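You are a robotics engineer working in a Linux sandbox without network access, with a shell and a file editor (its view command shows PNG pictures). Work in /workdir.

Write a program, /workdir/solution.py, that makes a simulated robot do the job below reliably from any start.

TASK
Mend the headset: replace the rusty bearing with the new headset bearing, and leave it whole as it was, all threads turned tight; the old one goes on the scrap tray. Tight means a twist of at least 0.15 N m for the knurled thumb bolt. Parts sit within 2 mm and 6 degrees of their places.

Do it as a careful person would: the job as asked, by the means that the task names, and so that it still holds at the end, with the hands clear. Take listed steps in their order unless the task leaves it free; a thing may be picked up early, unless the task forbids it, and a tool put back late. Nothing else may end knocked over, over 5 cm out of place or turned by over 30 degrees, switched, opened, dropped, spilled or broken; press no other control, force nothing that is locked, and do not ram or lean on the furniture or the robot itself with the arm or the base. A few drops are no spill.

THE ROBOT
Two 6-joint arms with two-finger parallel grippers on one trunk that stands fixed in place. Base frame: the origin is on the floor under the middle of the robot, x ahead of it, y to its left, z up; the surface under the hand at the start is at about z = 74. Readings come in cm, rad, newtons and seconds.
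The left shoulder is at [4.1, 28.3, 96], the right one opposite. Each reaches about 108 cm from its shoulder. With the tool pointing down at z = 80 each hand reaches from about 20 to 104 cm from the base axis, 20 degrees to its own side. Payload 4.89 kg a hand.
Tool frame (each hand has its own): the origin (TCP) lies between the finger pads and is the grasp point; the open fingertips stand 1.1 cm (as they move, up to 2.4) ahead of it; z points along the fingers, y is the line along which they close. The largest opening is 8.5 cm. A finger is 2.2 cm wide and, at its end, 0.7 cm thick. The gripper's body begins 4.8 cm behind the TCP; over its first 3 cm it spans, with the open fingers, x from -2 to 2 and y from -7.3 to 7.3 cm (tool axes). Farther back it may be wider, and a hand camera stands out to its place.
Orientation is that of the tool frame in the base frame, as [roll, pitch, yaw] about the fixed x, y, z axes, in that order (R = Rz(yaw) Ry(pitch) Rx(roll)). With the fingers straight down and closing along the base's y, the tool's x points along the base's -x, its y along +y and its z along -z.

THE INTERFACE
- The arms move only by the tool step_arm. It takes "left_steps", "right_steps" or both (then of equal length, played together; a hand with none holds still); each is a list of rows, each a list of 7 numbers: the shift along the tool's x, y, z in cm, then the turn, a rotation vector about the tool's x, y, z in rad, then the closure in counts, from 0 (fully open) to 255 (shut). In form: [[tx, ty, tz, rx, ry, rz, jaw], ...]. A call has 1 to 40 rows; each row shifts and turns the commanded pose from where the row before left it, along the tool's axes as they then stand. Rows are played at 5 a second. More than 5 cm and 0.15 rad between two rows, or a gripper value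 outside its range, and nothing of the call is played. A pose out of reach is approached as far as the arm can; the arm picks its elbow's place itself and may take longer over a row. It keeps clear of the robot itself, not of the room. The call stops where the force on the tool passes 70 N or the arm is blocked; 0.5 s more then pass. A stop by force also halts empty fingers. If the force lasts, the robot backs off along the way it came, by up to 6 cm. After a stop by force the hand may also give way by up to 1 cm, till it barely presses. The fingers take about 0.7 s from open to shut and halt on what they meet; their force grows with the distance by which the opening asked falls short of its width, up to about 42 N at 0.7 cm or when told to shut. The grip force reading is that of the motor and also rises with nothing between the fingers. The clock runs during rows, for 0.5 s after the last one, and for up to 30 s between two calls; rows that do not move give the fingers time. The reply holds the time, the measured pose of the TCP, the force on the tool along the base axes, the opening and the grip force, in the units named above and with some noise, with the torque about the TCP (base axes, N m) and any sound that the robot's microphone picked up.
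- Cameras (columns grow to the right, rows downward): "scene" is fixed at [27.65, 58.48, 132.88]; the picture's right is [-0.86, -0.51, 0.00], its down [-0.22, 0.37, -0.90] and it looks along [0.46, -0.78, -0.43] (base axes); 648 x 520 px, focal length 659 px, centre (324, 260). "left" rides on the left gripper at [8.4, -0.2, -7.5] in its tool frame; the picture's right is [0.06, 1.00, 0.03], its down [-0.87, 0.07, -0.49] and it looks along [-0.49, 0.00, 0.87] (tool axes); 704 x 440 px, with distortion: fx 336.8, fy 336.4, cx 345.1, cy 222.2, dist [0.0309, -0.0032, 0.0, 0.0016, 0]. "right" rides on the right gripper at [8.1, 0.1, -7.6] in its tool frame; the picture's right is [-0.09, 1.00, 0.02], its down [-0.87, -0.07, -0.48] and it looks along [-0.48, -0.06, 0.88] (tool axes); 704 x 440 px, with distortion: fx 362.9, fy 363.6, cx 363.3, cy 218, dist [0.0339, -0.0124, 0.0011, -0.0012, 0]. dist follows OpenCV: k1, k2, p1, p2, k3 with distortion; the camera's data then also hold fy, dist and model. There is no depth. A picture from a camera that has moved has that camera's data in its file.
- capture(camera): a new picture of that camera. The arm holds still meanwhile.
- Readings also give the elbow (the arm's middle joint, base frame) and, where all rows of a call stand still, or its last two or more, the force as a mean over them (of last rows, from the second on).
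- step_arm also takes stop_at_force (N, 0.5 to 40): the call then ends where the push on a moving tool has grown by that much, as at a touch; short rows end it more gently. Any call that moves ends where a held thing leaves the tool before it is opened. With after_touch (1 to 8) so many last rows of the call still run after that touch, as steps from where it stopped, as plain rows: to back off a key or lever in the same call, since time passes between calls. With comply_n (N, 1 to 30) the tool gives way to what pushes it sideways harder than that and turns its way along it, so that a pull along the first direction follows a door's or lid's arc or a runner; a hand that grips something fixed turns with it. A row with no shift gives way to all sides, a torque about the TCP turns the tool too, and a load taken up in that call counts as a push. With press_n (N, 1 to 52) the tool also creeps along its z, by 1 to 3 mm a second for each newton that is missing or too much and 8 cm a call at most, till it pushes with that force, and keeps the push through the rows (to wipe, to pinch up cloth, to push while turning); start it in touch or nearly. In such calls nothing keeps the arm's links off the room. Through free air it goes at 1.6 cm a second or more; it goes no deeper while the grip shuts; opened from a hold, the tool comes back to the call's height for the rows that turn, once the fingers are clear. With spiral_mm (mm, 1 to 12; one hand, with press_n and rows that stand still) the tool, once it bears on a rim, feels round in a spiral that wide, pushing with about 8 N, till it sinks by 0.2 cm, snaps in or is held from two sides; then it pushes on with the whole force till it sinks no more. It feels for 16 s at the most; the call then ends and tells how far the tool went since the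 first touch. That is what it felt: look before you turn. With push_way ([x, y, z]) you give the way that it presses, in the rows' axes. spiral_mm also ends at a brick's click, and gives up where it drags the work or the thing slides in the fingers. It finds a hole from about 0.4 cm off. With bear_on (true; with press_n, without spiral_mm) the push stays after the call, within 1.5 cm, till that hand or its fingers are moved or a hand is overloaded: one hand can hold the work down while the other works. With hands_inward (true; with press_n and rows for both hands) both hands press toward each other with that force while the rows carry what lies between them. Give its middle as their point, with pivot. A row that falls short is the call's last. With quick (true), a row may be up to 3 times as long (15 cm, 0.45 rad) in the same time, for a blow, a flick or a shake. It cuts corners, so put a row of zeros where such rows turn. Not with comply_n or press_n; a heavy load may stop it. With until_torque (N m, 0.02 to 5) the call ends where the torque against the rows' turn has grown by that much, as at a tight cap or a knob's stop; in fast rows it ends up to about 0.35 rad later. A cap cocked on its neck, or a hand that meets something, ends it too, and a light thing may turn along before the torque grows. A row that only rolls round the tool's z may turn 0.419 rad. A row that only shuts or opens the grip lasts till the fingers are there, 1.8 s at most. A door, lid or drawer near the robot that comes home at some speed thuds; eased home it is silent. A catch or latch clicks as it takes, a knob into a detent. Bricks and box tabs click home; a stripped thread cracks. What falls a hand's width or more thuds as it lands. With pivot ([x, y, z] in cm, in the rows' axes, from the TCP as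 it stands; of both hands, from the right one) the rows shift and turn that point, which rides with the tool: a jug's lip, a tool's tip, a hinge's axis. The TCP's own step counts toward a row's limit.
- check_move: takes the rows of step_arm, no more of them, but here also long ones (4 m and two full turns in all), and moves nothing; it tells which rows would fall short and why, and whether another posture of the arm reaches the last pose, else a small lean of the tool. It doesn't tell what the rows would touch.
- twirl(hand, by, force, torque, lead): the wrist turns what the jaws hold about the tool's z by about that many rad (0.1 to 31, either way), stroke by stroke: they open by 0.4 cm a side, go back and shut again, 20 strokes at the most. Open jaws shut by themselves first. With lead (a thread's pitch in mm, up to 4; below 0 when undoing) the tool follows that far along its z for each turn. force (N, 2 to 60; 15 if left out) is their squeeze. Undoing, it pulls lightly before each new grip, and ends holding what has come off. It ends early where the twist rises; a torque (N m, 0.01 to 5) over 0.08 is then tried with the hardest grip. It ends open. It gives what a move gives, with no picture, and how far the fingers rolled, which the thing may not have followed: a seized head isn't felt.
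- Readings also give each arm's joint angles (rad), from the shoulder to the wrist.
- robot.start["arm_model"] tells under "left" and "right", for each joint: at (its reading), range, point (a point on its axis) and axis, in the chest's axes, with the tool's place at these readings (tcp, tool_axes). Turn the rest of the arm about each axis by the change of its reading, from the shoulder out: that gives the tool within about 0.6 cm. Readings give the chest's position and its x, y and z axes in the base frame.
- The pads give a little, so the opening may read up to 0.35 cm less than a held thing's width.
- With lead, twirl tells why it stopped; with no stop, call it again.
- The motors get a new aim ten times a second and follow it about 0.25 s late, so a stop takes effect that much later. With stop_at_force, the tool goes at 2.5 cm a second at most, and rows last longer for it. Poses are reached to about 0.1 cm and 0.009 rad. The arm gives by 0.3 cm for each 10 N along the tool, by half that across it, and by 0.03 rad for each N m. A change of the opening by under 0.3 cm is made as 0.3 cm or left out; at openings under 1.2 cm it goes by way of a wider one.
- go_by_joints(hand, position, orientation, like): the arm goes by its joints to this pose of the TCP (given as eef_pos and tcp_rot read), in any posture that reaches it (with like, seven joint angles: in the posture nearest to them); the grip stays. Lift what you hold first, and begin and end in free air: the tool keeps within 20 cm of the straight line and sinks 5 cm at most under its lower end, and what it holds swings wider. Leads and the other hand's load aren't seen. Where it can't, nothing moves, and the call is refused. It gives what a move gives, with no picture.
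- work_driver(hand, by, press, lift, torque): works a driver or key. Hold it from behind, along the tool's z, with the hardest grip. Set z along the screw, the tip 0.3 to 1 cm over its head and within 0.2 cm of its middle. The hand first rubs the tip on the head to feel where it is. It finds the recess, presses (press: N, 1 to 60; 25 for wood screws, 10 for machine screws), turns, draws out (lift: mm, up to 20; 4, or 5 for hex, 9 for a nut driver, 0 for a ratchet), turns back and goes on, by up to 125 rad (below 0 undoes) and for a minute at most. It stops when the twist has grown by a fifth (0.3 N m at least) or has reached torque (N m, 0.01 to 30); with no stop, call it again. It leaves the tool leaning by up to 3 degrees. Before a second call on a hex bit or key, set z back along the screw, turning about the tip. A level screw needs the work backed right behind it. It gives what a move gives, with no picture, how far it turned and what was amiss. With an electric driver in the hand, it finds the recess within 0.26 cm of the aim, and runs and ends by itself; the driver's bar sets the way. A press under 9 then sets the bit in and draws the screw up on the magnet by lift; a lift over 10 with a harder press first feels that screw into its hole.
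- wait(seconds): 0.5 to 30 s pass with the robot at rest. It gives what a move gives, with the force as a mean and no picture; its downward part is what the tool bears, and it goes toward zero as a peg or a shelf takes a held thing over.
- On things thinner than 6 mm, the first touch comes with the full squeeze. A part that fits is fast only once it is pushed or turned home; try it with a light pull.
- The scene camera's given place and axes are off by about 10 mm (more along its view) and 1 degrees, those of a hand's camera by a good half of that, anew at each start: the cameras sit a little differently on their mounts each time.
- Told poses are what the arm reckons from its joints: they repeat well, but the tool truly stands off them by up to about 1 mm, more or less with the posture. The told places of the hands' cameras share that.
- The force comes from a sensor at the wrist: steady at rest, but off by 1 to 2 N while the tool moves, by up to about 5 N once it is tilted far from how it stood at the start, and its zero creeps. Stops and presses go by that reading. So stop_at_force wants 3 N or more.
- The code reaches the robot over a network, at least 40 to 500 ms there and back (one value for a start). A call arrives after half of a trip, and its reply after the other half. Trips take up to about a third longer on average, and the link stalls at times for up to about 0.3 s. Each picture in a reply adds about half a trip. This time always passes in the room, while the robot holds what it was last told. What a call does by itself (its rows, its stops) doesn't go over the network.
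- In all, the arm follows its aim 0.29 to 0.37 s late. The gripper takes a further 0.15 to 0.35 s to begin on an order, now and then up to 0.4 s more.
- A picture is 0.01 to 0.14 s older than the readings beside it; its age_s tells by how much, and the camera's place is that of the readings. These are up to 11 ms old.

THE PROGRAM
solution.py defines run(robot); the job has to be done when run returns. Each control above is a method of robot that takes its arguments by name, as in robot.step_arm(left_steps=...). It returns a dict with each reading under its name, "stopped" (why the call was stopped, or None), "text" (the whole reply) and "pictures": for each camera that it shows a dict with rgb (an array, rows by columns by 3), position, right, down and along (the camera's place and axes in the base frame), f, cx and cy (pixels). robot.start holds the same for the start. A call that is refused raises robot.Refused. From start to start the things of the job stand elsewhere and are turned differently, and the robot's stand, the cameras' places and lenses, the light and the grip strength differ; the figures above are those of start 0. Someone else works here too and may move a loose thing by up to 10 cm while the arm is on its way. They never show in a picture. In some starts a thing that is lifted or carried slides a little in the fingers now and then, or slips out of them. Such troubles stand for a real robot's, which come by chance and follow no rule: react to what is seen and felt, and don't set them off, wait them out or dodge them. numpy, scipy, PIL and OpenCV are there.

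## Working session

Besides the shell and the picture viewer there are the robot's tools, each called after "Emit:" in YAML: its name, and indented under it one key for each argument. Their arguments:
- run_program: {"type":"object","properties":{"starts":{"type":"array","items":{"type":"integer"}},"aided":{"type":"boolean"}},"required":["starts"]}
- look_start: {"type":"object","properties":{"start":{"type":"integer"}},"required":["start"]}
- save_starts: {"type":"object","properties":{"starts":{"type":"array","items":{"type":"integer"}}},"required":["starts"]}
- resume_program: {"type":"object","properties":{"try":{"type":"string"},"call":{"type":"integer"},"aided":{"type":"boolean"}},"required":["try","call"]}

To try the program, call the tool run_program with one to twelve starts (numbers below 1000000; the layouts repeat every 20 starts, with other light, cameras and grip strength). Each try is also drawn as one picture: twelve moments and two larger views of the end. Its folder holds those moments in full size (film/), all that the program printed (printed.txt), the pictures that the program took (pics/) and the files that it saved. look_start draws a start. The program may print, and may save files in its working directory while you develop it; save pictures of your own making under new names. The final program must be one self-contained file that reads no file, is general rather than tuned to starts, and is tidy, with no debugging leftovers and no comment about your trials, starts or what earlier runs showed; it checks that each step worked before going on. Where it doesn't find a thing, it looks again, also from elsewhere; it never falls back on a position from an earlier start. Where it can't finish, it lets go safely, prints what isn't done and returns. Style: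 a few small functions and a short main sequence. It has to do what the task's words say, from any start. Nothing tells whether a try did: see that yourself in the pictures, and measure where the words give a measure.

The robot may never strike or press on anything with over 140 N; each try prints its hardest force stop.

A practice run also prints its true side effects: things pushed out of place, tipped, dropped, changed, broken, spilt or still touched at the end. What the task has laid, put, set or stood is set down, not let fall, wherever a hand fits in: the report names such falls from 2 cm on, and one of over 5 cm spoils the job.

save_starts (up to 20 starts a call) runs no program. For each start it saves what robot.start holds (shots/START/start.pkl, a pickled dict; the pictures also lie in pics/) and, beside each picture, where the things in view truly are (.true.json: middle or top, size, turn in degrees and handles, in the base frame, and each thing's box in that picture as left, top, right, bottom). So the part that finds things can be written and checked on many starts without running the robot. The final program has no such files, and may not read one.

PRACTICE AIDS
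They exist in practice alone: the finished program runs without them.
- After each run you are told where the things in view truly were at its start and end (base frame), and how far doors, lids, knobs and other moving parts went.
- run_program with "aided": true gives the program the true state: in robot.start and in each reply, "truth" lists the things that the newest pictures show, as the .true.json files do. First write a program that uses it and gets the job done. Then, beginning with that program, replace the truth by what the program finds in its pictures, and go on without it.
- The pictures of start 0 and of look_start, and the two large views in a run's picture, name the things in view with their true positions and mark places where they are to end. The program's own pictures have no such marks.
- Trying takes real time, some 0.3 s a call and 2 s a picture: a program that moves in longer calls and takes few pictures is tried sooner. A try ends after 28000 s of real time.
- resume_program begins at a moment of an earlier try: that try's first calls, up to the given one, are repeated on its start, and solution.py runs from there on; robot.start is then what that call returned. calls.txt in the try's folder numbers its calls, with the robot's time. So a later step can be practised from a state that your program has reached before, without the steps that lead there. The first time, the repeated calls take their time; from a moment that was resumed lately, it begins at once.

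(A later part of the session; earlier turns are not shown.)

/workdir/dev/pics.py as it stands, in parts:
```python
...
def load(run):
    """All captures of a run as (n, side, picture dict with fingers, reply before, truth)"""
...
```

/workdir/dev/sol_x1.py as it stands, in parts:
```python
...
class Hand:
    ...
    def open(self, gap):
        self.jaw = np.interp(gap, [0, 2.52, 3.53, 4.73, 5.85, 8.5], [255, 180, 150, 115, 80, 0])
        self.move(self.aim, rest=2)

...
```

```bash
cd /workdir && cat dev/p2_vision.py dev/p3_hand.py
```

```text
# ---------------------------------------------------------------- seeing

def spin(yaw):
    return Rotation.from_euler('z', yaw, degrees=True).as_matrix()


def placed(points, pose):
    return np.asarray(points) @ spin(pose[3]).T + pose[:3]


class View:
    """A picture with its camera, whose told place is corrected by fix (a shift and a turn)."""

    def __init__(self, picture, fix):
        self.picture = picture
        axes = np.array([picture['right'], picture['down'], picture['along']]).T
        self.place = picture['position'] + axes @ fix[:3]
        self.axes = axes @ Rotation.from_rotvec(fix[3:], degrees=True).as_matrix()

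    def project(self, points):
        p = self.picture
        q = (points - self.place) @ self.axes
        x, y = np.moveaxis(np.clip(q[..., :2] / np.maximum(q[..., 2:], 0.1), -1.5, 1.5), -1, 0)
        k1, k2, p1, p2, k3 = p.get('dist', np.zeros(5))
        r = x * x + y * y
        radial = 1 + r * (k1 + r * (k2 + r * k3))
        u = x * radial + 2 * p1 * x * y + p2 * (r + 2 * x * x)
        v = y * radial + 2 * p2 * x * y + p1 * (r + 2 * y * y)
        return np.stack([u * p['f'] + p['cx'], v * p.get('fy', p['f']) + p['cy']], -1)

    def shows(self, pixels):
        """Which pixels lie in the picture and off the solids that are known to be in the way."""
        clear = np.ones(self.picture['rgb'].shape[:2], np.uint8)
        for solid in self.picture['hidden']:
            cv2.fillConvexPoly(clear, cv2.convexHull(self.project(solid).astype(np.int32)), 0)
        return map_coordinates(clear, [pixels[..., 1], pixels[..., 0]], order=0) > 0

    def colours(self, pixels):
        at = [pixels[..., 1], pixels[..., 0]]
        return np.stack([map_coordinates(self.picture['rgb'][..., c], at, float, 1, 'nearest')
                         for c in range(3)], -1)

    def cast(self, points, z):
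        """Where the lines of sight through the points meet the level z."""
        rays = points - self.place
        return self.place[:2] + rays[:, :2] * (z - self.place[2]) / rays[:, 2:]


def scan(view, shape, guess, reach, cell):
    """The pose, up to reach from the guess, where the shape's tint stands out best from its surroundings."""
    z = guess[2] + shape.height / 2
    half = int((max(np.linalg.norm(s, axis=1).max() for s in shape.solids) * 1.3 + 1) / cell)
    steps = np.arange(-half - int(reach / cell), half + int(reach / cell) + 1) * cell
    x, y = np.meshgrid(guess[0] + steps, guess[1] + steps)
    pixels = view.project(np.dstack([x, y, np.full_like(x, z)]))
    shown = view.shows(pixels).astype(float)
    tint = shape.tint(view.colours(pixels)) * shown

    def mask(points, yaw):
        flat = (view.cast(placed(points, np.r_[guess[:3], yaw]), z) - guess[:2]) / cell + half
        corners = cv2.convexHull(np.round(flat * 8).astype(np.int32))
        return cv2.fillConvexPoly(np.zeros((2 * half + 1,) * 2, np.uint8), corners, 1, shift=3)

    def mean(area):
        total, share = (cv2.filter2D(a, -1, area / area.sum())[half:-half, half:-half] for a in (tint, shown))
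        return np.where(share > 0.5, total / np.maximum(share, 0.5), np.nan)

    found, band = [], cv2.getStructuringElement(cv2.MORPH_ELLIPSE, (9, 9))
    for yaw in guess[3] + np.arange(-shape.period / 2, shape.period / 2 + 1, 5):
        body = np.max([mask(solid, yaw) for solid in shape.solids], 0)
        if shape.rims:
            body = body * (1 - np.min([mask(rim, yaw) for rim in shape.rims], 0))
        score = np.nan_to_num(mean(body - cv2.erode(body, band)) - mean(cv2.dilate(body, band) - body))
        row, col = np.add(np.unravel_index(score.argmax(), score.shape), half)
        found.append((score.max(), x[row, col], y[row, col], guess[2], yaw))
    return np.array(max(found)[1:])


def outline(view, shape, pose):
    """Points of the shape that form its outline in the picture, and the outward normals there."""
    solids, rims, screens = ([ConvexHull(view.project(placed(body, pose)), qhull_options='QJ') for body in bodies]
                             for bodies in (shape.solids, shape.rims, shape.screens))
    points, normals = [], []
    for body, hull in zip([*shape.solids, *shape.rims], solids + rims):
        for (a, b), line in zip(hull.simplices, hull.equations):
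            count = int(min(np.linalg.norm(hull.points[a] - hull.points[b]) / 6, 30)) + 1
            points += [body[a] + (body[b] - body[a]) * (k + 0.5) / count for k in range(count)]
            normals += [-line[:2] if hull in rims else line[:2]] * count
    points, normals = np.array(points), np.array(normals)
    beyond = view.project(placed(points, pose)) + 2.5 * normals

    def within(hulls):
        return sum((beyond @ hull.equations[:, :2].T + hull.equations[:, 2]).max(1) < 0 for hull in hulls)

    free = (within(solids) == 0) | (within(rims) == max(len(rims), 1))
    keep = free & (within(screens) == 0) & view.shows(beyond)
    return points[keep], normals[keep]


def edges(view, shape, pose, reach):
    """Match the outline with the places, up to reach pixels across it, where the shape's tint falls off."""
    points, normals = outline(view, shape, pose)
    pixels = view.project(placed(points, pose))
    steps = np.arange(-reach - 2, reach + 2.1, 0.25)
    rgb = view.colours(pixels[:, None] + normals[:, None] * steps[:, None])
    fall = shape.tint(rgb[:, :-16]) - shape.tint(rgb[:, 16:])
    slope = np.linalg.norm(rgb[:, 4:-12] - rgb[:, 12:-4], axis=-1)
    steps = steps[8:-8]
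    best = (fall * np.sqrt(slope) * (1 - 0.4 * (steps / reach) ** 2)).argmax(1)
    weight = (abs(steps - steps[best, None]) <= 1.5) * slope ** 4 + 1e-9
    shift = weight @ steps / weight.sum(1)
    clear = fall[np.arange(len(best)), best] > 0.035
    return points[clear], normals[clear], (pixels + normals * shift[:, None])[clear], len(points)


def misfit(view, match, pose):
    points, normals, pixels, _ = match
    return ((view.project(placed(points, pose)) - pixels) * normals).sum(1)


def refine(view, shape, pose):
    """Fit place and yaw to the picture; also gives the share of the outline that then agrees with it."""
    free = np.eye(4)[[0, 1, 3] if shape.period else [0, 1]]
    for reach in (10, 6, 3, 3):
        match = edges(view, shape, pose, reach)
        step = least_squares(lambda d: np.r_[misfit(view, match, pose + d @ free), 0.02 * d],
                             np.zeros(len(free)), loss='cauchy', f_scale=reach / 4).x
        pose = pose + step @ free
    return pose, (abs(misfit(view, match, pose)) < 1.5).sum() / max(match[3], 30)


def fit(view, shape, guess, reach, cell, levels=()):
    """The pose near the guess, at its height or one of the levels, that agrees best, and its share."""
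    guesses = [np.r_[guess[:2], z, guess[3]] for z in {guess[2], *levels}]
    return max((refine(view, shape, scan(view, shape, g, reach, cell)) for g in guesses), key=lambda found: found[1])


def calibrate(pictures, stand, height_known):
    """Fit the camera's mounting error and the pose of the fork stand to views of the whole headset.

    Also gives the share of the outlines that then agrees with the pictures.
    """
    plate, cap = (PLATE, np.zeros(4)), (BOLTED_CAP, np.array([0, 0, 19.25, 0]))
    state = np.r_[np.zeros(6), stand]
    for reach, marks in [(24, [plate]), (10, [plate]), *((r, [plate, cap]) for r in (16, 8, 4, 3))]:
        matches = [[(edges(View(p, state[:6]), shape, state[6:] + up, reach), up) for shape, up in marks]
                   for p in pictures]

        def errors(s):
            views = [View(p, s[:6]) for p in pictures]
            return np.concatenate([misfit(v, m, s[6:] + up) for v, ms in zip(views, matches) for m, up in ms])

        free = np.delete(np.eye(10), [8] if height_known else [], 0)
        state = state + least_squares(lambda d: np.r_[errors(state + d @ free), (state + d @ free)[:6]],
                                      np.zeros(len(free)), loss='cauchy', f_scale=reach / 4).x @ free
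    return state[:6], state[6:], (abs(errors(state)) < 1.5).sum() / sum(m[3] for ms in matches for m, _ in ms)


# ---------------------------------------------------------------- moving

class Trouble(Exception):
    """A step did not work."""


def need(condition, complaint):
    if not condition:
        raise Trouble(complaint)


UP = np.array([0.0, 0.0, 1.0])


def tool_axes(heading, lean=0.0):
    """Fingers down and leaning toward the heading, with the camera behind them."""
    return Rotation.from_euler('ZY', [heading, -lean], degrees=True).as_matrix() @ np.diag([-1.0, 1, -1])


class Hand:
    """One arm, with what it knows of the bench."""

    def __init__(self, robot, side, home, places):
        self.robot, self.side, self.home = robot, side, np.array(home)
        self.places = places  # the pose of each part, shared by both hands
        self.stand = self.board = None  # their poses as this arm reckons them
        self.fix, self.heading, self.jaw = np.zeros(6), 0.0, 0.0
        self.load = self.foot = self.load_axes = None  # the held part, its foot in the tool's axes, how to carry it
        self.note(robot.start)

    def note(self, reply):
        """Read the measured pose (place, axes); the commanded one (aim, aim_axes) is taken to be the same."""
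        self.reply = reply
        self.aim = self.place = np.array(reply[self.side + '_eef_pos'])
        self.aim_axes = self.axes = Rotation.from_euler('xyz', reply[self.side + '_tcp_rot']).as_matrix()
        self.gap = reply[self.side + '_finger_gap']

    def step(self, rows, **options):
        rows = [[*map(float, row), float(self.jaw)] for row in rows]
        self.note(self.robot.step_arm(**{self.side + '_steps': rows}, **options))
        if self.load and (self.gap < self.load.width - 0.3 or 'left the tool' in str(self.reply['stopped'])):
            part, self.load = self.load, None
            self.places[part] = np.r_[self.place[:2], self.stand[2:]]
            raise Trouble(f'the {part.shape.name} slipped out of the hand')

    def move(self, place, axes=None, speed=18.0, rest=0, **stop):
        """Go there in a straight line at speed cm/s; false if the hand was stopped or fell short."""
        start, start_axes = self.aim, self.aim_axes
        axes = start_axes if axes is None else axes
        way, turn = place - start, Rotation.from_matrix(start_axes.T @ axes).as_rotvec()
        count = int(max(np.linalg.norm(way) * 5 / speed, np.linalg.norm(turn) / 0.14)) + 1
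        rows = [[*Rotation.from_rotvec(-turn * i / count).apply(way @ start_axes) / count, *turn / count]
                for i in range(count)] + [[0] * 6] * rest
        for first in range(0, len(rows), 40):
            self.step(rows[first:first + 40], **stop)
            if self.reply['stopped']:
                place = start + way * ((self.place - start) @ way) / max(way @ way, 1e-9)
                break
        if np.linalg.norm(place - self.place) > 0.7 or np.abs(axes - self.axes).max() > 0.04:
            return False
        # Half of what the hand misses is put down to the aim, so that later moves make up for it.
        self.aim, self.aim_axes = (place + self.place) / 2, Rotation.from_matrix([axes, self.axes]).mean().as_matrix()
        return not self.reply['stopped']

    def to_height(self, z, speed=8.0, **stop):
        return self.move(np.r_[self.aim[:2], z], speed=speed, **stop)

    def feel(self, z):
        """Sink slowly toward z; true if the hand or its load touched something."""
        return not self.to_height(z, 0.45, stop_at_force=4)

    def ease(self, place, axes=None):
        """Come down on a place gently, the last part in short steps for the sake of precision."""
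        return all(self.move(place + height * UP, axes, 2.5, stop_at_force=6) for height in (0.4, 0.2, 0))

    def press(self, force, rows, **options):
        self.step([[0] * 6] * rows, press_n=force, push_way=(-UP @ self.aim_axes).tolist(), **options)

    def travel(self, place, axes, **stop):
        """Rise clear of the headset, cross over and come down on the place."""
        hang = -(self.axes @ self.foot)[2] if self.load else 3
        level = max(self.stand[2] + CLEAR + hang, min(self.aim[2], place[2]))
        need(self.aim[2] > level - 0.2 or self.to_height(level), f'the {self.side} hand cannot rise')
        across = self.move(np.r_[place[:2], max(level, place[2])], axes, rest=1)
        return across and (place[2] >= level or self.move(place, axes, rest=1, **stop))

    def withdraw(self):
        need(self.travel(self.home, tool_axes(0)), f'the {self.side} hand cannot get out of the way')

    def unwind(self):
        """Turn the wrist back to the middle of its range."""
        self.move(self.aim, self.aim_axes @ spin(-np.degrees(self.reply[self.side + '_joint angles'][-1])))

    def set_gap(self, gap):
        self.load, self.jaw = None, np.interp(gap, [0, 2.52, 3.53, 4.73, 5.85, 8.5], [255, 180, 150, 115, 80, 0])
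        self.move(self.aim, rest=2)

    def hold(self, part, foot, load_axes):
        """Shut the fingers on the part, whose foot is at this place."""
        self.set_gap(0)
        LOG('hold', part.shape.name, (foot - self.place) @ self.axes, self.gap)
        need(-0.3 < self.gap - part.width < 0.08, f'the {part.shape.name} was not gripped')
        self.load, self.foot, self.load_axes = part, (foot - self.place) @ self.axes, load_axes

    def let_go(self, part):
        self.set_gap(part.width + 1)
        self.to_height(self.aim[2] + 3)

    def look(self, hidden=()):
        picture = self.robot.capture(camera=self.side)['pictures'][self.side]
        fingers = [solid @ self.axes.T + self.place for solid in finger_solids(self.gap)]
        return View({**picture, 'hidden': [*fingers, *hidden]}, self.fix)

    def look_from(self, place, axes, hidden=()):
        self.move(np.array(place, float), axes, rest=2)
        return self.look(hidden)
```

```bash
cd /workdir && cat dev/p4_job.py dev/p9_log.py
```

```text
# ---------------------------------------------------------------- finding things

def feel_top(hand, top, gap, reach):
    """By how much a thing stands higher than top, as felt with the fingertips at this opening."""
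    place = top + fingertip(gap) * UP
    hand.set_gap(gap)
    need(hand.move(place + reach * UP, speed=2.5, stop_at_force=6) and hand.feel(place[2] - reach),
         'the top of the headset is not where it was expected')
    return hand.place[2] - place[2]


def survey(hand, stand, aside, lean, headings):
    """Calibrate the hand's camera on the headset and fix the stand's pose; gives a wide view of the bench."""
    views = [hand.look_from(stand[:3] + [*aside, 39], tool_axes(0, lean))]
    views += [hand.look_from(stand[:3] + (BOLT_TOP + 9) * UP, tool_axes(heading)) for heading in headings]
    pictures = [view.picture for view in views]
    stand = np.r_[calibrate(pictures, stand, False)[1][:2], stand[2:]]
    stand[2] += feel_top(hand, stand[:3] + BOLT_TOP * UP, 0, 2.2)
    hand.let_go(HEAD_TUBE)
    hand.fix, stand, share = calibrate(pictures, stand, True)
    need(share > 0.5, 'the pictures of the headset do not agree')
    views = [View(picture, hand.fix) for picture in pictures]
    hand.stand = max((stand + [0, 0, 0, turn] for turn in (0, 90, -90, -180)), key=lambda pose: sum(
        len(edges(view, part.shape, pose + [0, 0, part.seat, 0], 2)[0])
        for view in views for part in (BAR_STEM, HEAD_TUBE)))
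    LOG('survey', hand.fix, hand.stand, share)
    return views[0]


def find_headset(hand):
    """Find the fork stand and its board, looking from several places if need be."""
    for x, y in [(52, -14), (42, -28), (58, 0), (42, -4), (60, -34)]:
        stand, share = fit(hand.look_from([x, y, 116], tool_axes(0)), PLATE, np.array([x + 8, y, 75.2, -90]), 25, 0.3)
        with suppress(Trouble):
            need(share > 0.3, 'the fork stand is not in view')
            view = survey(hand, stand, (-4, (y + 14) / 3 - 4), -12, (0, 150, 75))
            hand.board, share = fit(view, BOARD, np.r_[hand.stand[:3], -90], 8, 0.5)
            LOG('board', hand.board, share)
            if share > 0.4:
                return
    raise Trouble('the headset and its board were not found')


def seat_of(hand, part):
    return hand.stand + [0, 0, part.seat, 0]


def rest_of(hand, part):
    return np.r_[placed(part.rest, hand.board), hand.stand[3]]


def on_fork(hand, pose):
    return pose[2] > hand.stand[2] + 4


def others(hand, shape):
    """The solids of the fork and of all parts but this one, each filled down to its foot."""
    return [placed(solid, hand.stand) for solid in FORK] + [
        placed(np.vstack([solid, solid * [1, 1, 0]]), pose)
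        for part, pose in hand.places.items() if part.shape is not shape for solid in part.shape.solids]


def roomy(hand, shape, tips, heading, turns, lean=0):
    """The least turn from the heading, and the lean, that keep a hand with its fingertips there off other things."""
    solids = [*others(hand, shape), placed(PLATE.solids[0], hand.stand)]
    hulls = [ConvexHull(solid).equations for solid in solids]

    def room(turn, tilt):
        balls = (HAND_BALLS[:, :3] - [0, 0, 2.1]) @ tool_axes(heading + turn, tilt).T + tips
        return min(((balls @ faces[:, :3].T + faces[:, 3]).max(1) - HAND_BALLS[:, 3]).min() for faces in hulls)

    for tilt, turn in product((lean, 38), sorted(turns, key=abs)):
        if abs(heading + turn) < 160 and room(turn, tilt) > 0:
            return turn, tilt
    raise Trouble(f'there is no room for the hand at the {shape.name}')


ANY_TURN = range(-165, 166, 15)


def levels(hand):
    """The heights of the table, the board and the stand's plate."""
    return hand.stand[2] + np.array([TABLE, 0, PLATE.height])


def sightings(hand, shape, guess):
    """Poses at which the thing seems to stand, as seen from one high place after another."""
    for aside in ([0, 0], [8, 6], [-9, 0], [0, -14], [0, 12]):
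        hand.travel(np.r_[(guess[:2] + 2 * hand.stand[:2]) / 3 + aside, hand.stand[2] + 29], tool_axes(hand.heading))
        pose, share = fit(hand.look(others(hand, shape)), shape, guess, 24, 0.15, levels(hand))
        LOG('sight', shape.name, pose, share)
        if share > 0.4:
            yield pose


def locate(hand, shape, guess):
    """The pose of a thing as seen from close by, or None; if it is not at the guess, it is sought all around."""
    for near in chain([guess], sightings(hand, shape, guess)):
        with suppress(Trouble):
            tips = near[:3] + (shape.height + 4.5) * UP
            turn, lean = roomy(hand, shape, tips, hand.heading, ANY_TURN)
            axes = tool_axes(hand.heading + turn, lean)
            need(hand.travel(tips - 2.1 * axes[:, 2], axes, stop_at_force=8), 'the way down is not free')
            view = hand.look(others(hand, shape))
            for heights in ((), levels(hand)):
                pose, share = fit(view, shape, near, 2.5, 0.1, heights)
                LOG('locate', shape.name, pose, share, turn, lean)
                if share > 0.62:
                    return pose
    return None


def follow_stand(hand):
    """Take it into account if the stand has been nudged."""
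    hand.travel(hand.stand[:3] + 27 * UP, tool_axes(hand.heading))
    pose, share = refine(hand.look(), PLATE, hand.stand)
    LOG('follow', pose - hand.stand, share)
    if share > 0.5 and np.linalg.norm((pose - hand.stand)[:2]) > 0.12:
        hand.stand = pose


def twist_of(hand, part):
    """By how much a part on the fork is turned out of line, as seen from both its sides."""
    above = hand.stand[:3] + (BOLT_TOP + 9) * UP
    hand.travel(above, tool_axes(hand.heading))
    views = [hand.look_from(above, tool_axes(heading)) for heading in (150, 0)]
    fits = [max((refine(view, part.shape, seat_of(hand, part) + [0, 0, 0, turn]) for turn in range(-24, 25, 8)),
                key=lambda found: found[1]) for view in views]
    LOG('twist', part.shape.name, *(np.r_[pose - seat_of(hand, part), share] for pose, share in fits))
    need(min(share for _, share in fits) > 0.2, f'the {part.shape.name} is not seen on the fork')
    return np.mean([pose[3] for pose, _ in fits]) - hand.stand[3]


# ---------------------------------------------------------------- handling the parts

def grip(hand, part, pose):
    """Bring the open fingers round the part and shut them."""
    tips, keyed = pose[:3] + part.hold * UP, part.shape.period > 0
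    heading = pose[3] + 180 if keyed else hand.heading
    turn, lean = (0, part.lean) if on_fork(hand, pose) else roomy(
        hand, part.shape, tips, heading, (0, -20, 20) if keyed else ANY_TURN, part.lean)
    axes = tool_axes(heading + turn, lean)
    place = tips - axes @ [1.1 if lean else 0, 0, fingertip(part.width)]
    hand.set_gap(part.width + 1.4)
    if np.linalg.norm(place[:2] - hand.aim[:2]) > 2.5 or np.abs(axes - hand.axes).max() > 0.3:
        need(hand.travel(place + 5 * UP, axes), f'the {part.shape.name} is out of reach')
    hand.ease(place, axes)
    LOG('grip', part.shape.name, turn, lean, hand.place - place)
    need(np.linalg.norm(hand.place - place) < 0.5, f'the fingers do not get round the {part.shape.name}')
    hand.hold(part, pose[:3], tool_axes(hand.heading + turn * keyed, lean))


def take(hand, part):
    """Find the part, grip it and lift it a little; one that lies nowhere may have slid down the steerer."""
    pose = None if on_fork(hand, hand.places[part]) else locate(hand, part.shape, hand.places[part])
    grip(hand, part, seat_of(hand, part) if pose is None else pose)
    if not hand.to_height(hand.aim[2] + 1.5, 1.5, stop_at_force=22):
        hand.let_go(part)
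        raise Trouble(f'the {part.shape.name} does not lift')


SEARCH = [radius * np.array([np.cos(a), np.sin(a), 0]) for radius, count in ((0, 1), (0.11, 6), (0.22, 12), (0.33, 18))
          for a in np.arange(count) * 2 * np.pi / count]


def pass_ledge(hand, ledge, depth):
    """Get the held part to this depth under the place of the hand at which it can catch.

    A part in a firm grip is rubbed round on the ledge; any other is lifted and tried a little aside.
    """
    part = hand.load
    for aside in SEARCH[:2] if part.firm else SEARCH:
        hand.ease(ledge + aside + 0.25 * UP, hand.load_axes)
        before = np.inf
        while before - hand.place[2] > 0.04 and ledge[2] - hand.place[2] < depth:
            before = hand.place[2]
            hand.feel(ledge[2] - depth - 0.3)
        LOG('ledge', part.shape.name, hand.place - ledge, TRUTH(hand, part))
        if part.firm and ledge[2] - hand.place[2] < depth:
            hand.press(10, 3, spiral_mm=4)
            LOG('spiral', part.shape.name, hand.place - ledge, TRUTH(hand, part))
        if ledge[2] - hand.place[2] >= depth:
            return
        need(ledge[2] - hand.place[2] < 0.3, f'the {part.shape.name} is cocked')
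        hand.to_height(ledge[2] + 0.8, 3)
    raise Trouble(f'the {part.shape.name} does not go on')


def put(hand, target, ledges):
    """Carry the held part to the target, lower it past the ledges till it bears, and let go."""
    part = hand.load
    home, slack = target[:3] - hand.load_axes @ hand.foot, part.slack if ledges else 0.6
    if np.linalg.norm(home[:2] - hand.place[:2]) > 1:
        need(hand.travel(home + max(*ledges, 2, 2) * UP + 1.5 * UP, hand.load_axes), 'the place is out of reach')
    for ledge in ledges:
        if hand.place[2] - home[2] > max(ledge - 0.7, slack):
            pass_ledge(hand, home + ledge * UP, min(0.7, ledge - slack))
    for force in (0, 12, 18):
        if force:
            hand.press(force, 8)
        if hand.place[2] > home[2] + 0.8:
            hand.to_height(home[2] + 0.5, 2.5, stop_at_force=8)
        need(hand.feel(home[2] - 0.8), f'nothing was felt under the {part.shape.name}')
        LOG('down', part.shape.name, force, hand.place - home, TRUTH(hand, part))
        if hand.place[2] < home[2] + slack:
            hand.places[part] = target
            return hand.let_go(part)
    raise Trouble(f'the {part.shape.name} does not go home')


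def put_aside(hand):
    """Set down at its rest whatever the hand still holds."""
    if hand.load:
        put(hand, rest_of(hand, hand.load), hand.load.rest_ledges)


def shift(hand, part, target_of, ledges):
    """Bring the part to its target; after a mishap, find it again and begin with a fresh grip."""
    for attempt in range(5):
        try:
            if attempt:
                put_aside(hand)
                hand.set_gap(part.width + 1.4)
                follow_stand(hand)
            if not hand.load:
                take(hand, part)
            return put(hand, target_of(hand, part), ledges)
        except Trouble as trouble:
            complaint = str(trouble)
            LOG('TROUBLE', complaint, TRUTH(hand, part))
    raise Trouble(complaint)


def park(hand, part):
    shift(hand, part, rest_of, part.rest_ledges)


def mount(hand, part):
    shift(hand, part, seat_of, part.ledges)


def align(hand, part):
    """Turn a part on the fork till it is in line with the stand."""
    for _ in range(4):
        twist = twist_of(hand, part)
        if abs(twist) < 2.5:
            return
        grip(hand, part, seat_of(hand, part) + [0, 0, 0, twist])
        hand.move(hand.aim, hand.load_axes, rest=1)
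        hand.let_go(part)
    raise Trouble(f'the {part.shape.name} does not stay in line')


# ---------------------------------------------------------------- the steps of the job

def look_around(left, right):
    """Let each hand learn where the headset is, and note where its parts are."""
    left.move(left.home, tool_axes(0))
    find_headset(right)
    right.heading = right.stand[3] + 180
    right.places.update({part: seat_of(right, part) for part in (THUMB_BOLT, *STACK, OLD_BEARING)})
    guess = rest_of(right, THUMB_BOLT) + [0, 0, *THUMB_BOLT.rest_ledges, 0]
    hole = locate(right, HOLDER, guess)
    need(hole is not None and np.linalg.norm(hole - guess) < 2, 'the holder for the thumb bolt was not found')
    left.board = right.board = right.board + hole - guess
    right.withdraw()
    survey(left, right.stand, (6, 14), 0, (40, -110, -35))
    left.heading = -22
    left.withdraw()


def twirl_bolt(hand, by, **options):
    """Centre the fingers on the thumb bolt and twirl it; gives why that stopped, and how far it went in rad."""
    hand.set_gap(4)
    need(hand.ease(seat_of(hand, THUMB_BOLT)[:3] + (THUMB_BOLT.hold + fingertip(THUMB_BOLT.width)) * UP),
         'the fingers do not get round the thumb bolt')
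    hand.note(hand.robot.twirl(hand=hand.side, by=by, force=30, lead=float(np.sign(by)), **options))
    LOG('twirl', hand.reply['stopped'], hand.reply['fingers rolled'], hand.reply['strokes'], TRUTH(hand, THUMB_BOLT))
    return hand.reply['stopped'] or '', abs(hand.reply['fingers rolled'])


def unscrew(hand, thread=35.5):
    """Undo the thumb bolt, whose thread is this many rad long, and draw it out."""
    hand.travel(hand.stand[:3] + (BOLT_TOP + 4) * UP, tool_axes(hand.heading))
    seat = seat_of(hand, THUMB_BOLT)[:3]
    for _ in range(8):
        why, rolled = twirl_bolt(hand, -25)
        thread -= rolled
        if 'come off' in why or thread < 0:
            hand.hold(THUMB_BOLT, seat + (0.5 if 'come off' in why else 0.05) * UP, tool_axes(hand.heading))
            if hand.to_height(hand.aim[2] + 2.5, 1, stop_at_force=18):
                return hand.unwind()
    raise Trouble('the thumb bolt does not come off')


def tighten(hand):
    """Screw the thumb bolt in till it no longer turns, and feel that its head is as low as it was."""
    hand.travel(hand.stand[:3] + (BOLT_TOP + 4) * UP, tool_axes(hand.heading))
    for _ in range(9):
        why, rolled = twirl_bolt(hand, 25, torque=0.3)
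        if 'torque' in why and rolled < 2:
            hand.let_go(THUMB_BOLT)
            hand.unwind()
            proud = feel_top(hand, hand.stand[:3] + BOLT_TOP * UP, 0, 0.9)
            LOG('top', proud)
            hand.to_height(hand.aim[2] + 1)
            if proud < 0.13:
                return
    raise Trouble('the thumb bolt is not tight')


def scrap_old_bearing(hand):
    """Lay the rusty bearing in the tray, and see afterwards that the tray is still under it."""
    tray = hand.stand + [30, 15, TABLE, 0]
    for _ in range(4):
        tray = next((pose for pose in sightings(hand, TRAY, tray) if pose[2] == tray[2]), None)
        need(tray is not None, 'the scrap tray was not found')
        if np.linalg.norm((hand.places[OLD_BEARING] - tray)[:2]) < 2:
            return
        shift(hand, OLD_BEARING, lambda *_: tray + [0, 0, TRAY_FLOOR - TABLE, 0], ())
    raise Trouble('the rusty bearing is not on the scrap tray')


def fit_new_bearing(hand):
    guess = hand.stand + [19, 14, 0.8, 0]
    hand.places[NEW_BEARING] = next(sightings(hand, BEARING, guess), guess)
    hand.places[NEW_BEARING][2] = guess[2]
    mount(hand, NEW_BEARING)


def press_tube_home(hand):
    """The head tube is a push fit on the bearing: press on its top with the fingertips."""
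    top = seat_of(hand, BEARING_COVER)[:3]
    for force in (30, 40, 50, 50, None):
        proud = feel_top(hand, top, 3.6, 0.9)
        LOG('tube top', proud, hand.gap, TRUTH(hand, HEAD_TUBE))
        if proud < 0.1:
            return hand.to_height(hand.aim[2] + 1)
        need(force, 'the head tube does not go home on the bearing')
        hand.press(force, 15)
        hand.to_height(top[2] + fingertip(3.6) + 1.2)


def mend(left, right):
    look_around(left, right)
    unscrew(right)
    for part in (THUMB_BOLT, *STACK):
        park(right, part)
    right.withdraw()
    scrap_old_bearing(left)
    fit_new_bearing(left)
    left.withdraw()
    mount(right, HEAD_TUBE)
    press_tube_home(right)
    mount(right, BEARING_COVER)
    mount(right, SPACER_RING)
    align(right, HEAD_TUBE)
    for part in (BAR_STEM, TOP_CAP, THUMB_BOLT):
        mount(right, part)
    align(right, BAR_STEM)
    tighten(right)
    for part in (BAR_STEM, HEAD_TUBE):
        need(abs(twist_of(right, part)) < 6, f'the {part.shape.name} turned as the bolt was tightened')


def run(robot):
    places = {}
    left, right = Hand(robot, 'left', (42, 30, 112), places), Hand(robot, 'right', (42, -48, 112), places)
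    try:
        mend(left, right)
        print('The headset is mended.')
    except (Trouble, robot.Refused) as trouble:
        print(f'The headset is not mended: {trouble}.')
    for hand in (left, right):
        with suppress(Trouble, robot.Refused):
            put_aside(hand)
        with suppress(Trouble, robot.Refused):
            hand.set_gap(max(hand.gap, 6))
            if hand.stand is not None:
                hand.withdraw()


import pickle as _pickle
_events, _lines, _count = [], [], [0]
def LOG(*a):
    np.set_printoptions(precision=2, suppress=True, linewidth=200)
    _lines.append(f'{_count[0]} ' + ' '.join(f'{x:.2f}' if isinstance(x, float) else str(x) for x in a))
class _Logged:
    def __init__(s, robot): s._r = robot; s.start = robot.start; s.Refused = robot.Refused
    def __getattr__(s, name):
        def call(**kw):
            r = getattr(s._r, name)(**kw); _count[0] += 1
            _events.append((_count[0], name, kw, {k: v for k, v in r.items() if k != 'pictures'}, {c: {k: v for k, v in p.items() if k != 'rgb'} for c, p in r.get('pictures', {}).items()}))
            return r
        return call
_run = run
def run(robot):
    try:
        _run(_Logged(robot))
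    finally:
        _pickle.dump(_events, open('events.pkl', 'wb')); open('log.txt', 'w').write('\n'.join(_lines) + '\n')
_TRUE = {'top cap': 'top cap', 'stem': 'handlebar stem', 'spacer': 'headset spacer', 'bearing cover': 'bearing cover', 'head tube': 'head tube', 'new bearing': 'headset bearing', 'rusty bearing': 'rusty', 'thumb bolt': 'knurled'}
def TRUTH(hand, part):
    return ' '.join(f"T{t.get('centre')} y{t.get('yaw'):.0f} t{t.get('tilt')}".replace(', ', ',') for t in hand.reply.get('truth', []) if t['name'].startswith(_TRUE[part.shape.name]))
```

```bash
cd /workdir && python3 -m pyflakes solution.py 2>&1 | head; python3 - <<'E'
import pickle
ev=pickle.load(open('runs/009_start61/events.pkl','rb'))
for e in ev:
    if e[1]=='twirl':
        print({k:v for k,v in e[3].items() if k not in('truth',) and not k.startswith('left')}); break
print([ (t['name']) for t in ev[1][3].get('truth',[])])
for e in ev:
    if e[3].get('truth'):
        print(e[3]['truth'][:3]); break
E
cat dev/ev.py dev/tr.py
```

```text
python3.13: No module named pyflakes
{'stopped': None, 'text': 'clock: 154.0\nleft_eef_pos: [41.86, 29.95, 111.91]\nleft_tcp_rot: [-3.14, -0.002, -3.138]\nleft_contact_force: [-0.1, -0.5, -0.3]\nleft_mean force: [-0.04, -0.34, -0.43]\nleft_moment: [0.07, 0.0, 0.02]\nleft_finger_gap: 6.04\nleft_grasp_force: 0.0\nleft_joint angles: [-0.038, -0.33, 0.0, 1.902, 1.571, 1.569, -0.035]\nleft_elbow: [-7.8, 40.81, 136.21]\nright_eef_pos: [52.82, -23.29, 98.65]\nright_tcp_rot: [-3.137, -0.004, -0.475]\nright_contact_force: [-0.2, 0.0, 0.0]\nright_mean force: [-0.15, -0.07, -0.14]\nright_moment: [0.0, -0.02, 0.0]\nright_finger_gap: 3.76\nright_grasp_force: 0.0\nright_joint angles: [0.11, 0.059, 0.0, 1.922, 1.986, 1.569, -2.557]\nright_elbow: [8.4, -41.01, 138.4]\nchest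 position: [-0.0, -0.01, 96.0]\nchest axes: [[1.0, 0.0, 0.0], [0.0, 1.0, 0.0], [0.0, 0.0, 1.0]]\nfingers rolled: -13.456\nstrokes: 6', 'clock': 154.0, 'right_eef_pos': [52.82, -23.29, 98.65], 'right_tcp_rot': [-3.137, -0.004, -0.475], 'right_contact_force': [-0.2, 0.0, 0.0], 'right_mean force': [-0.15, -0.07, -0.14], 'right_moment': [0.0, -0.02, 0.0], 'right_finger_gap': 3.76, 'right_grasp_force': 0.0, 'right_joint angles': [0.11, 0.059, 0.0, 1.922, 1.986, 1.569, -2.557], 'right_elbow': [8.4, -41.01, 138.4], 'chest position': [-0.0, -0.01, 96.0], 'chest axes': [[1.0, 0.0, 0.0], [0.0, 1.0, 0.0], [0.0, 0.0, 1.0]], 'fingers rolled': -13.456, 'strokes': 6}
['headset bearing', 'head tube', 'bearing cover', 'headset spacer', 'handlebar stem', 'top cap', 'knurled thumb bolt', 'scrap tray', 'fork stand']
[{'name': 'headset bearing', 'centre': [74.0, -9.9, 76.5], 'size': [4.1, 4.1, 0.7], 'yaw': 89.0, 'tilt': 0, 'foot_top_z': [76.2, 76.9]}, {'name': 'head tube', 'centre': [52.5, -21.7, 84.6], 'size': [8.1, 4.8, 9.0], 'yaw': -77.0, 'tilt': 0, 'foot_top_z': [80.1, 89.1]}, {'name': 'bearing cover', 'centre': [52.8, -23.3, 89.5], 'size': [4.7, 4.7, 0.9], 'yaw': -77.0, 'tilt': 0, 'foot_top_z': [89.1, 90.0]}]
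import pickle,sys,numpy as np
def show(run,a,b,side=None):
    ev=pickle.load(open(f'runs/{run}/events.pkl','rb'))
    for e in ev:
        if a<=e[0]<=b:
            n,name,kw,r,_=e
            s=side or ('left' if 'left_steps' in kw or kw.get('hand')=='left' or kw.get('camera')=='left' else 'right')
            rows=kw.get(s+'_steps')
            k={k:v for k,v in kw.items() if not k.endswith('_steps') and k not in('hand','camera')}
            d=''
            if rows: R=np.array(rows); d=f'{len(R)}r {np.round(R[:,:6].sum(0),2).tolist()} j{R[-1,6]:.0f}'
            print(n,r.get('clock'),name,s[0],d,k,r.get(s+'_eef_pos'),r.get(s+'_contact_force'),r.get(s+'_moment'),r.get(s+'_finger_gap'),(r.get('stopped') or '')[:150])
if __name__=='__main__': show(sys.argv[1],int(sys.argv[2]),int(sys.argv[3]))
import pickle,sys,numpy as np
ev=pickle.load(open(f'runs/{sys.argv[1]}/events.pkl','rb'))
a,b=int(sys.argv[3]),int(sys.argv[4]); last=None; out=[]
for n,name,kw,r,_ in ev:
    if a<=n<=b and r.get('truth'):
        s=' | '.join(f"{t['name'][:12]} {t.get('centre')} y{t.get('yaw')} t{t.get('tilt')} z{t.get('foot_top_z')}" for key in sys.argv[2].split(',') for t in r['truth'] if key in t.get('name',''))
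        if s!=last: out.append(f'{n} {s}')
        last=s
print('\n'.join(out[:40]))
```

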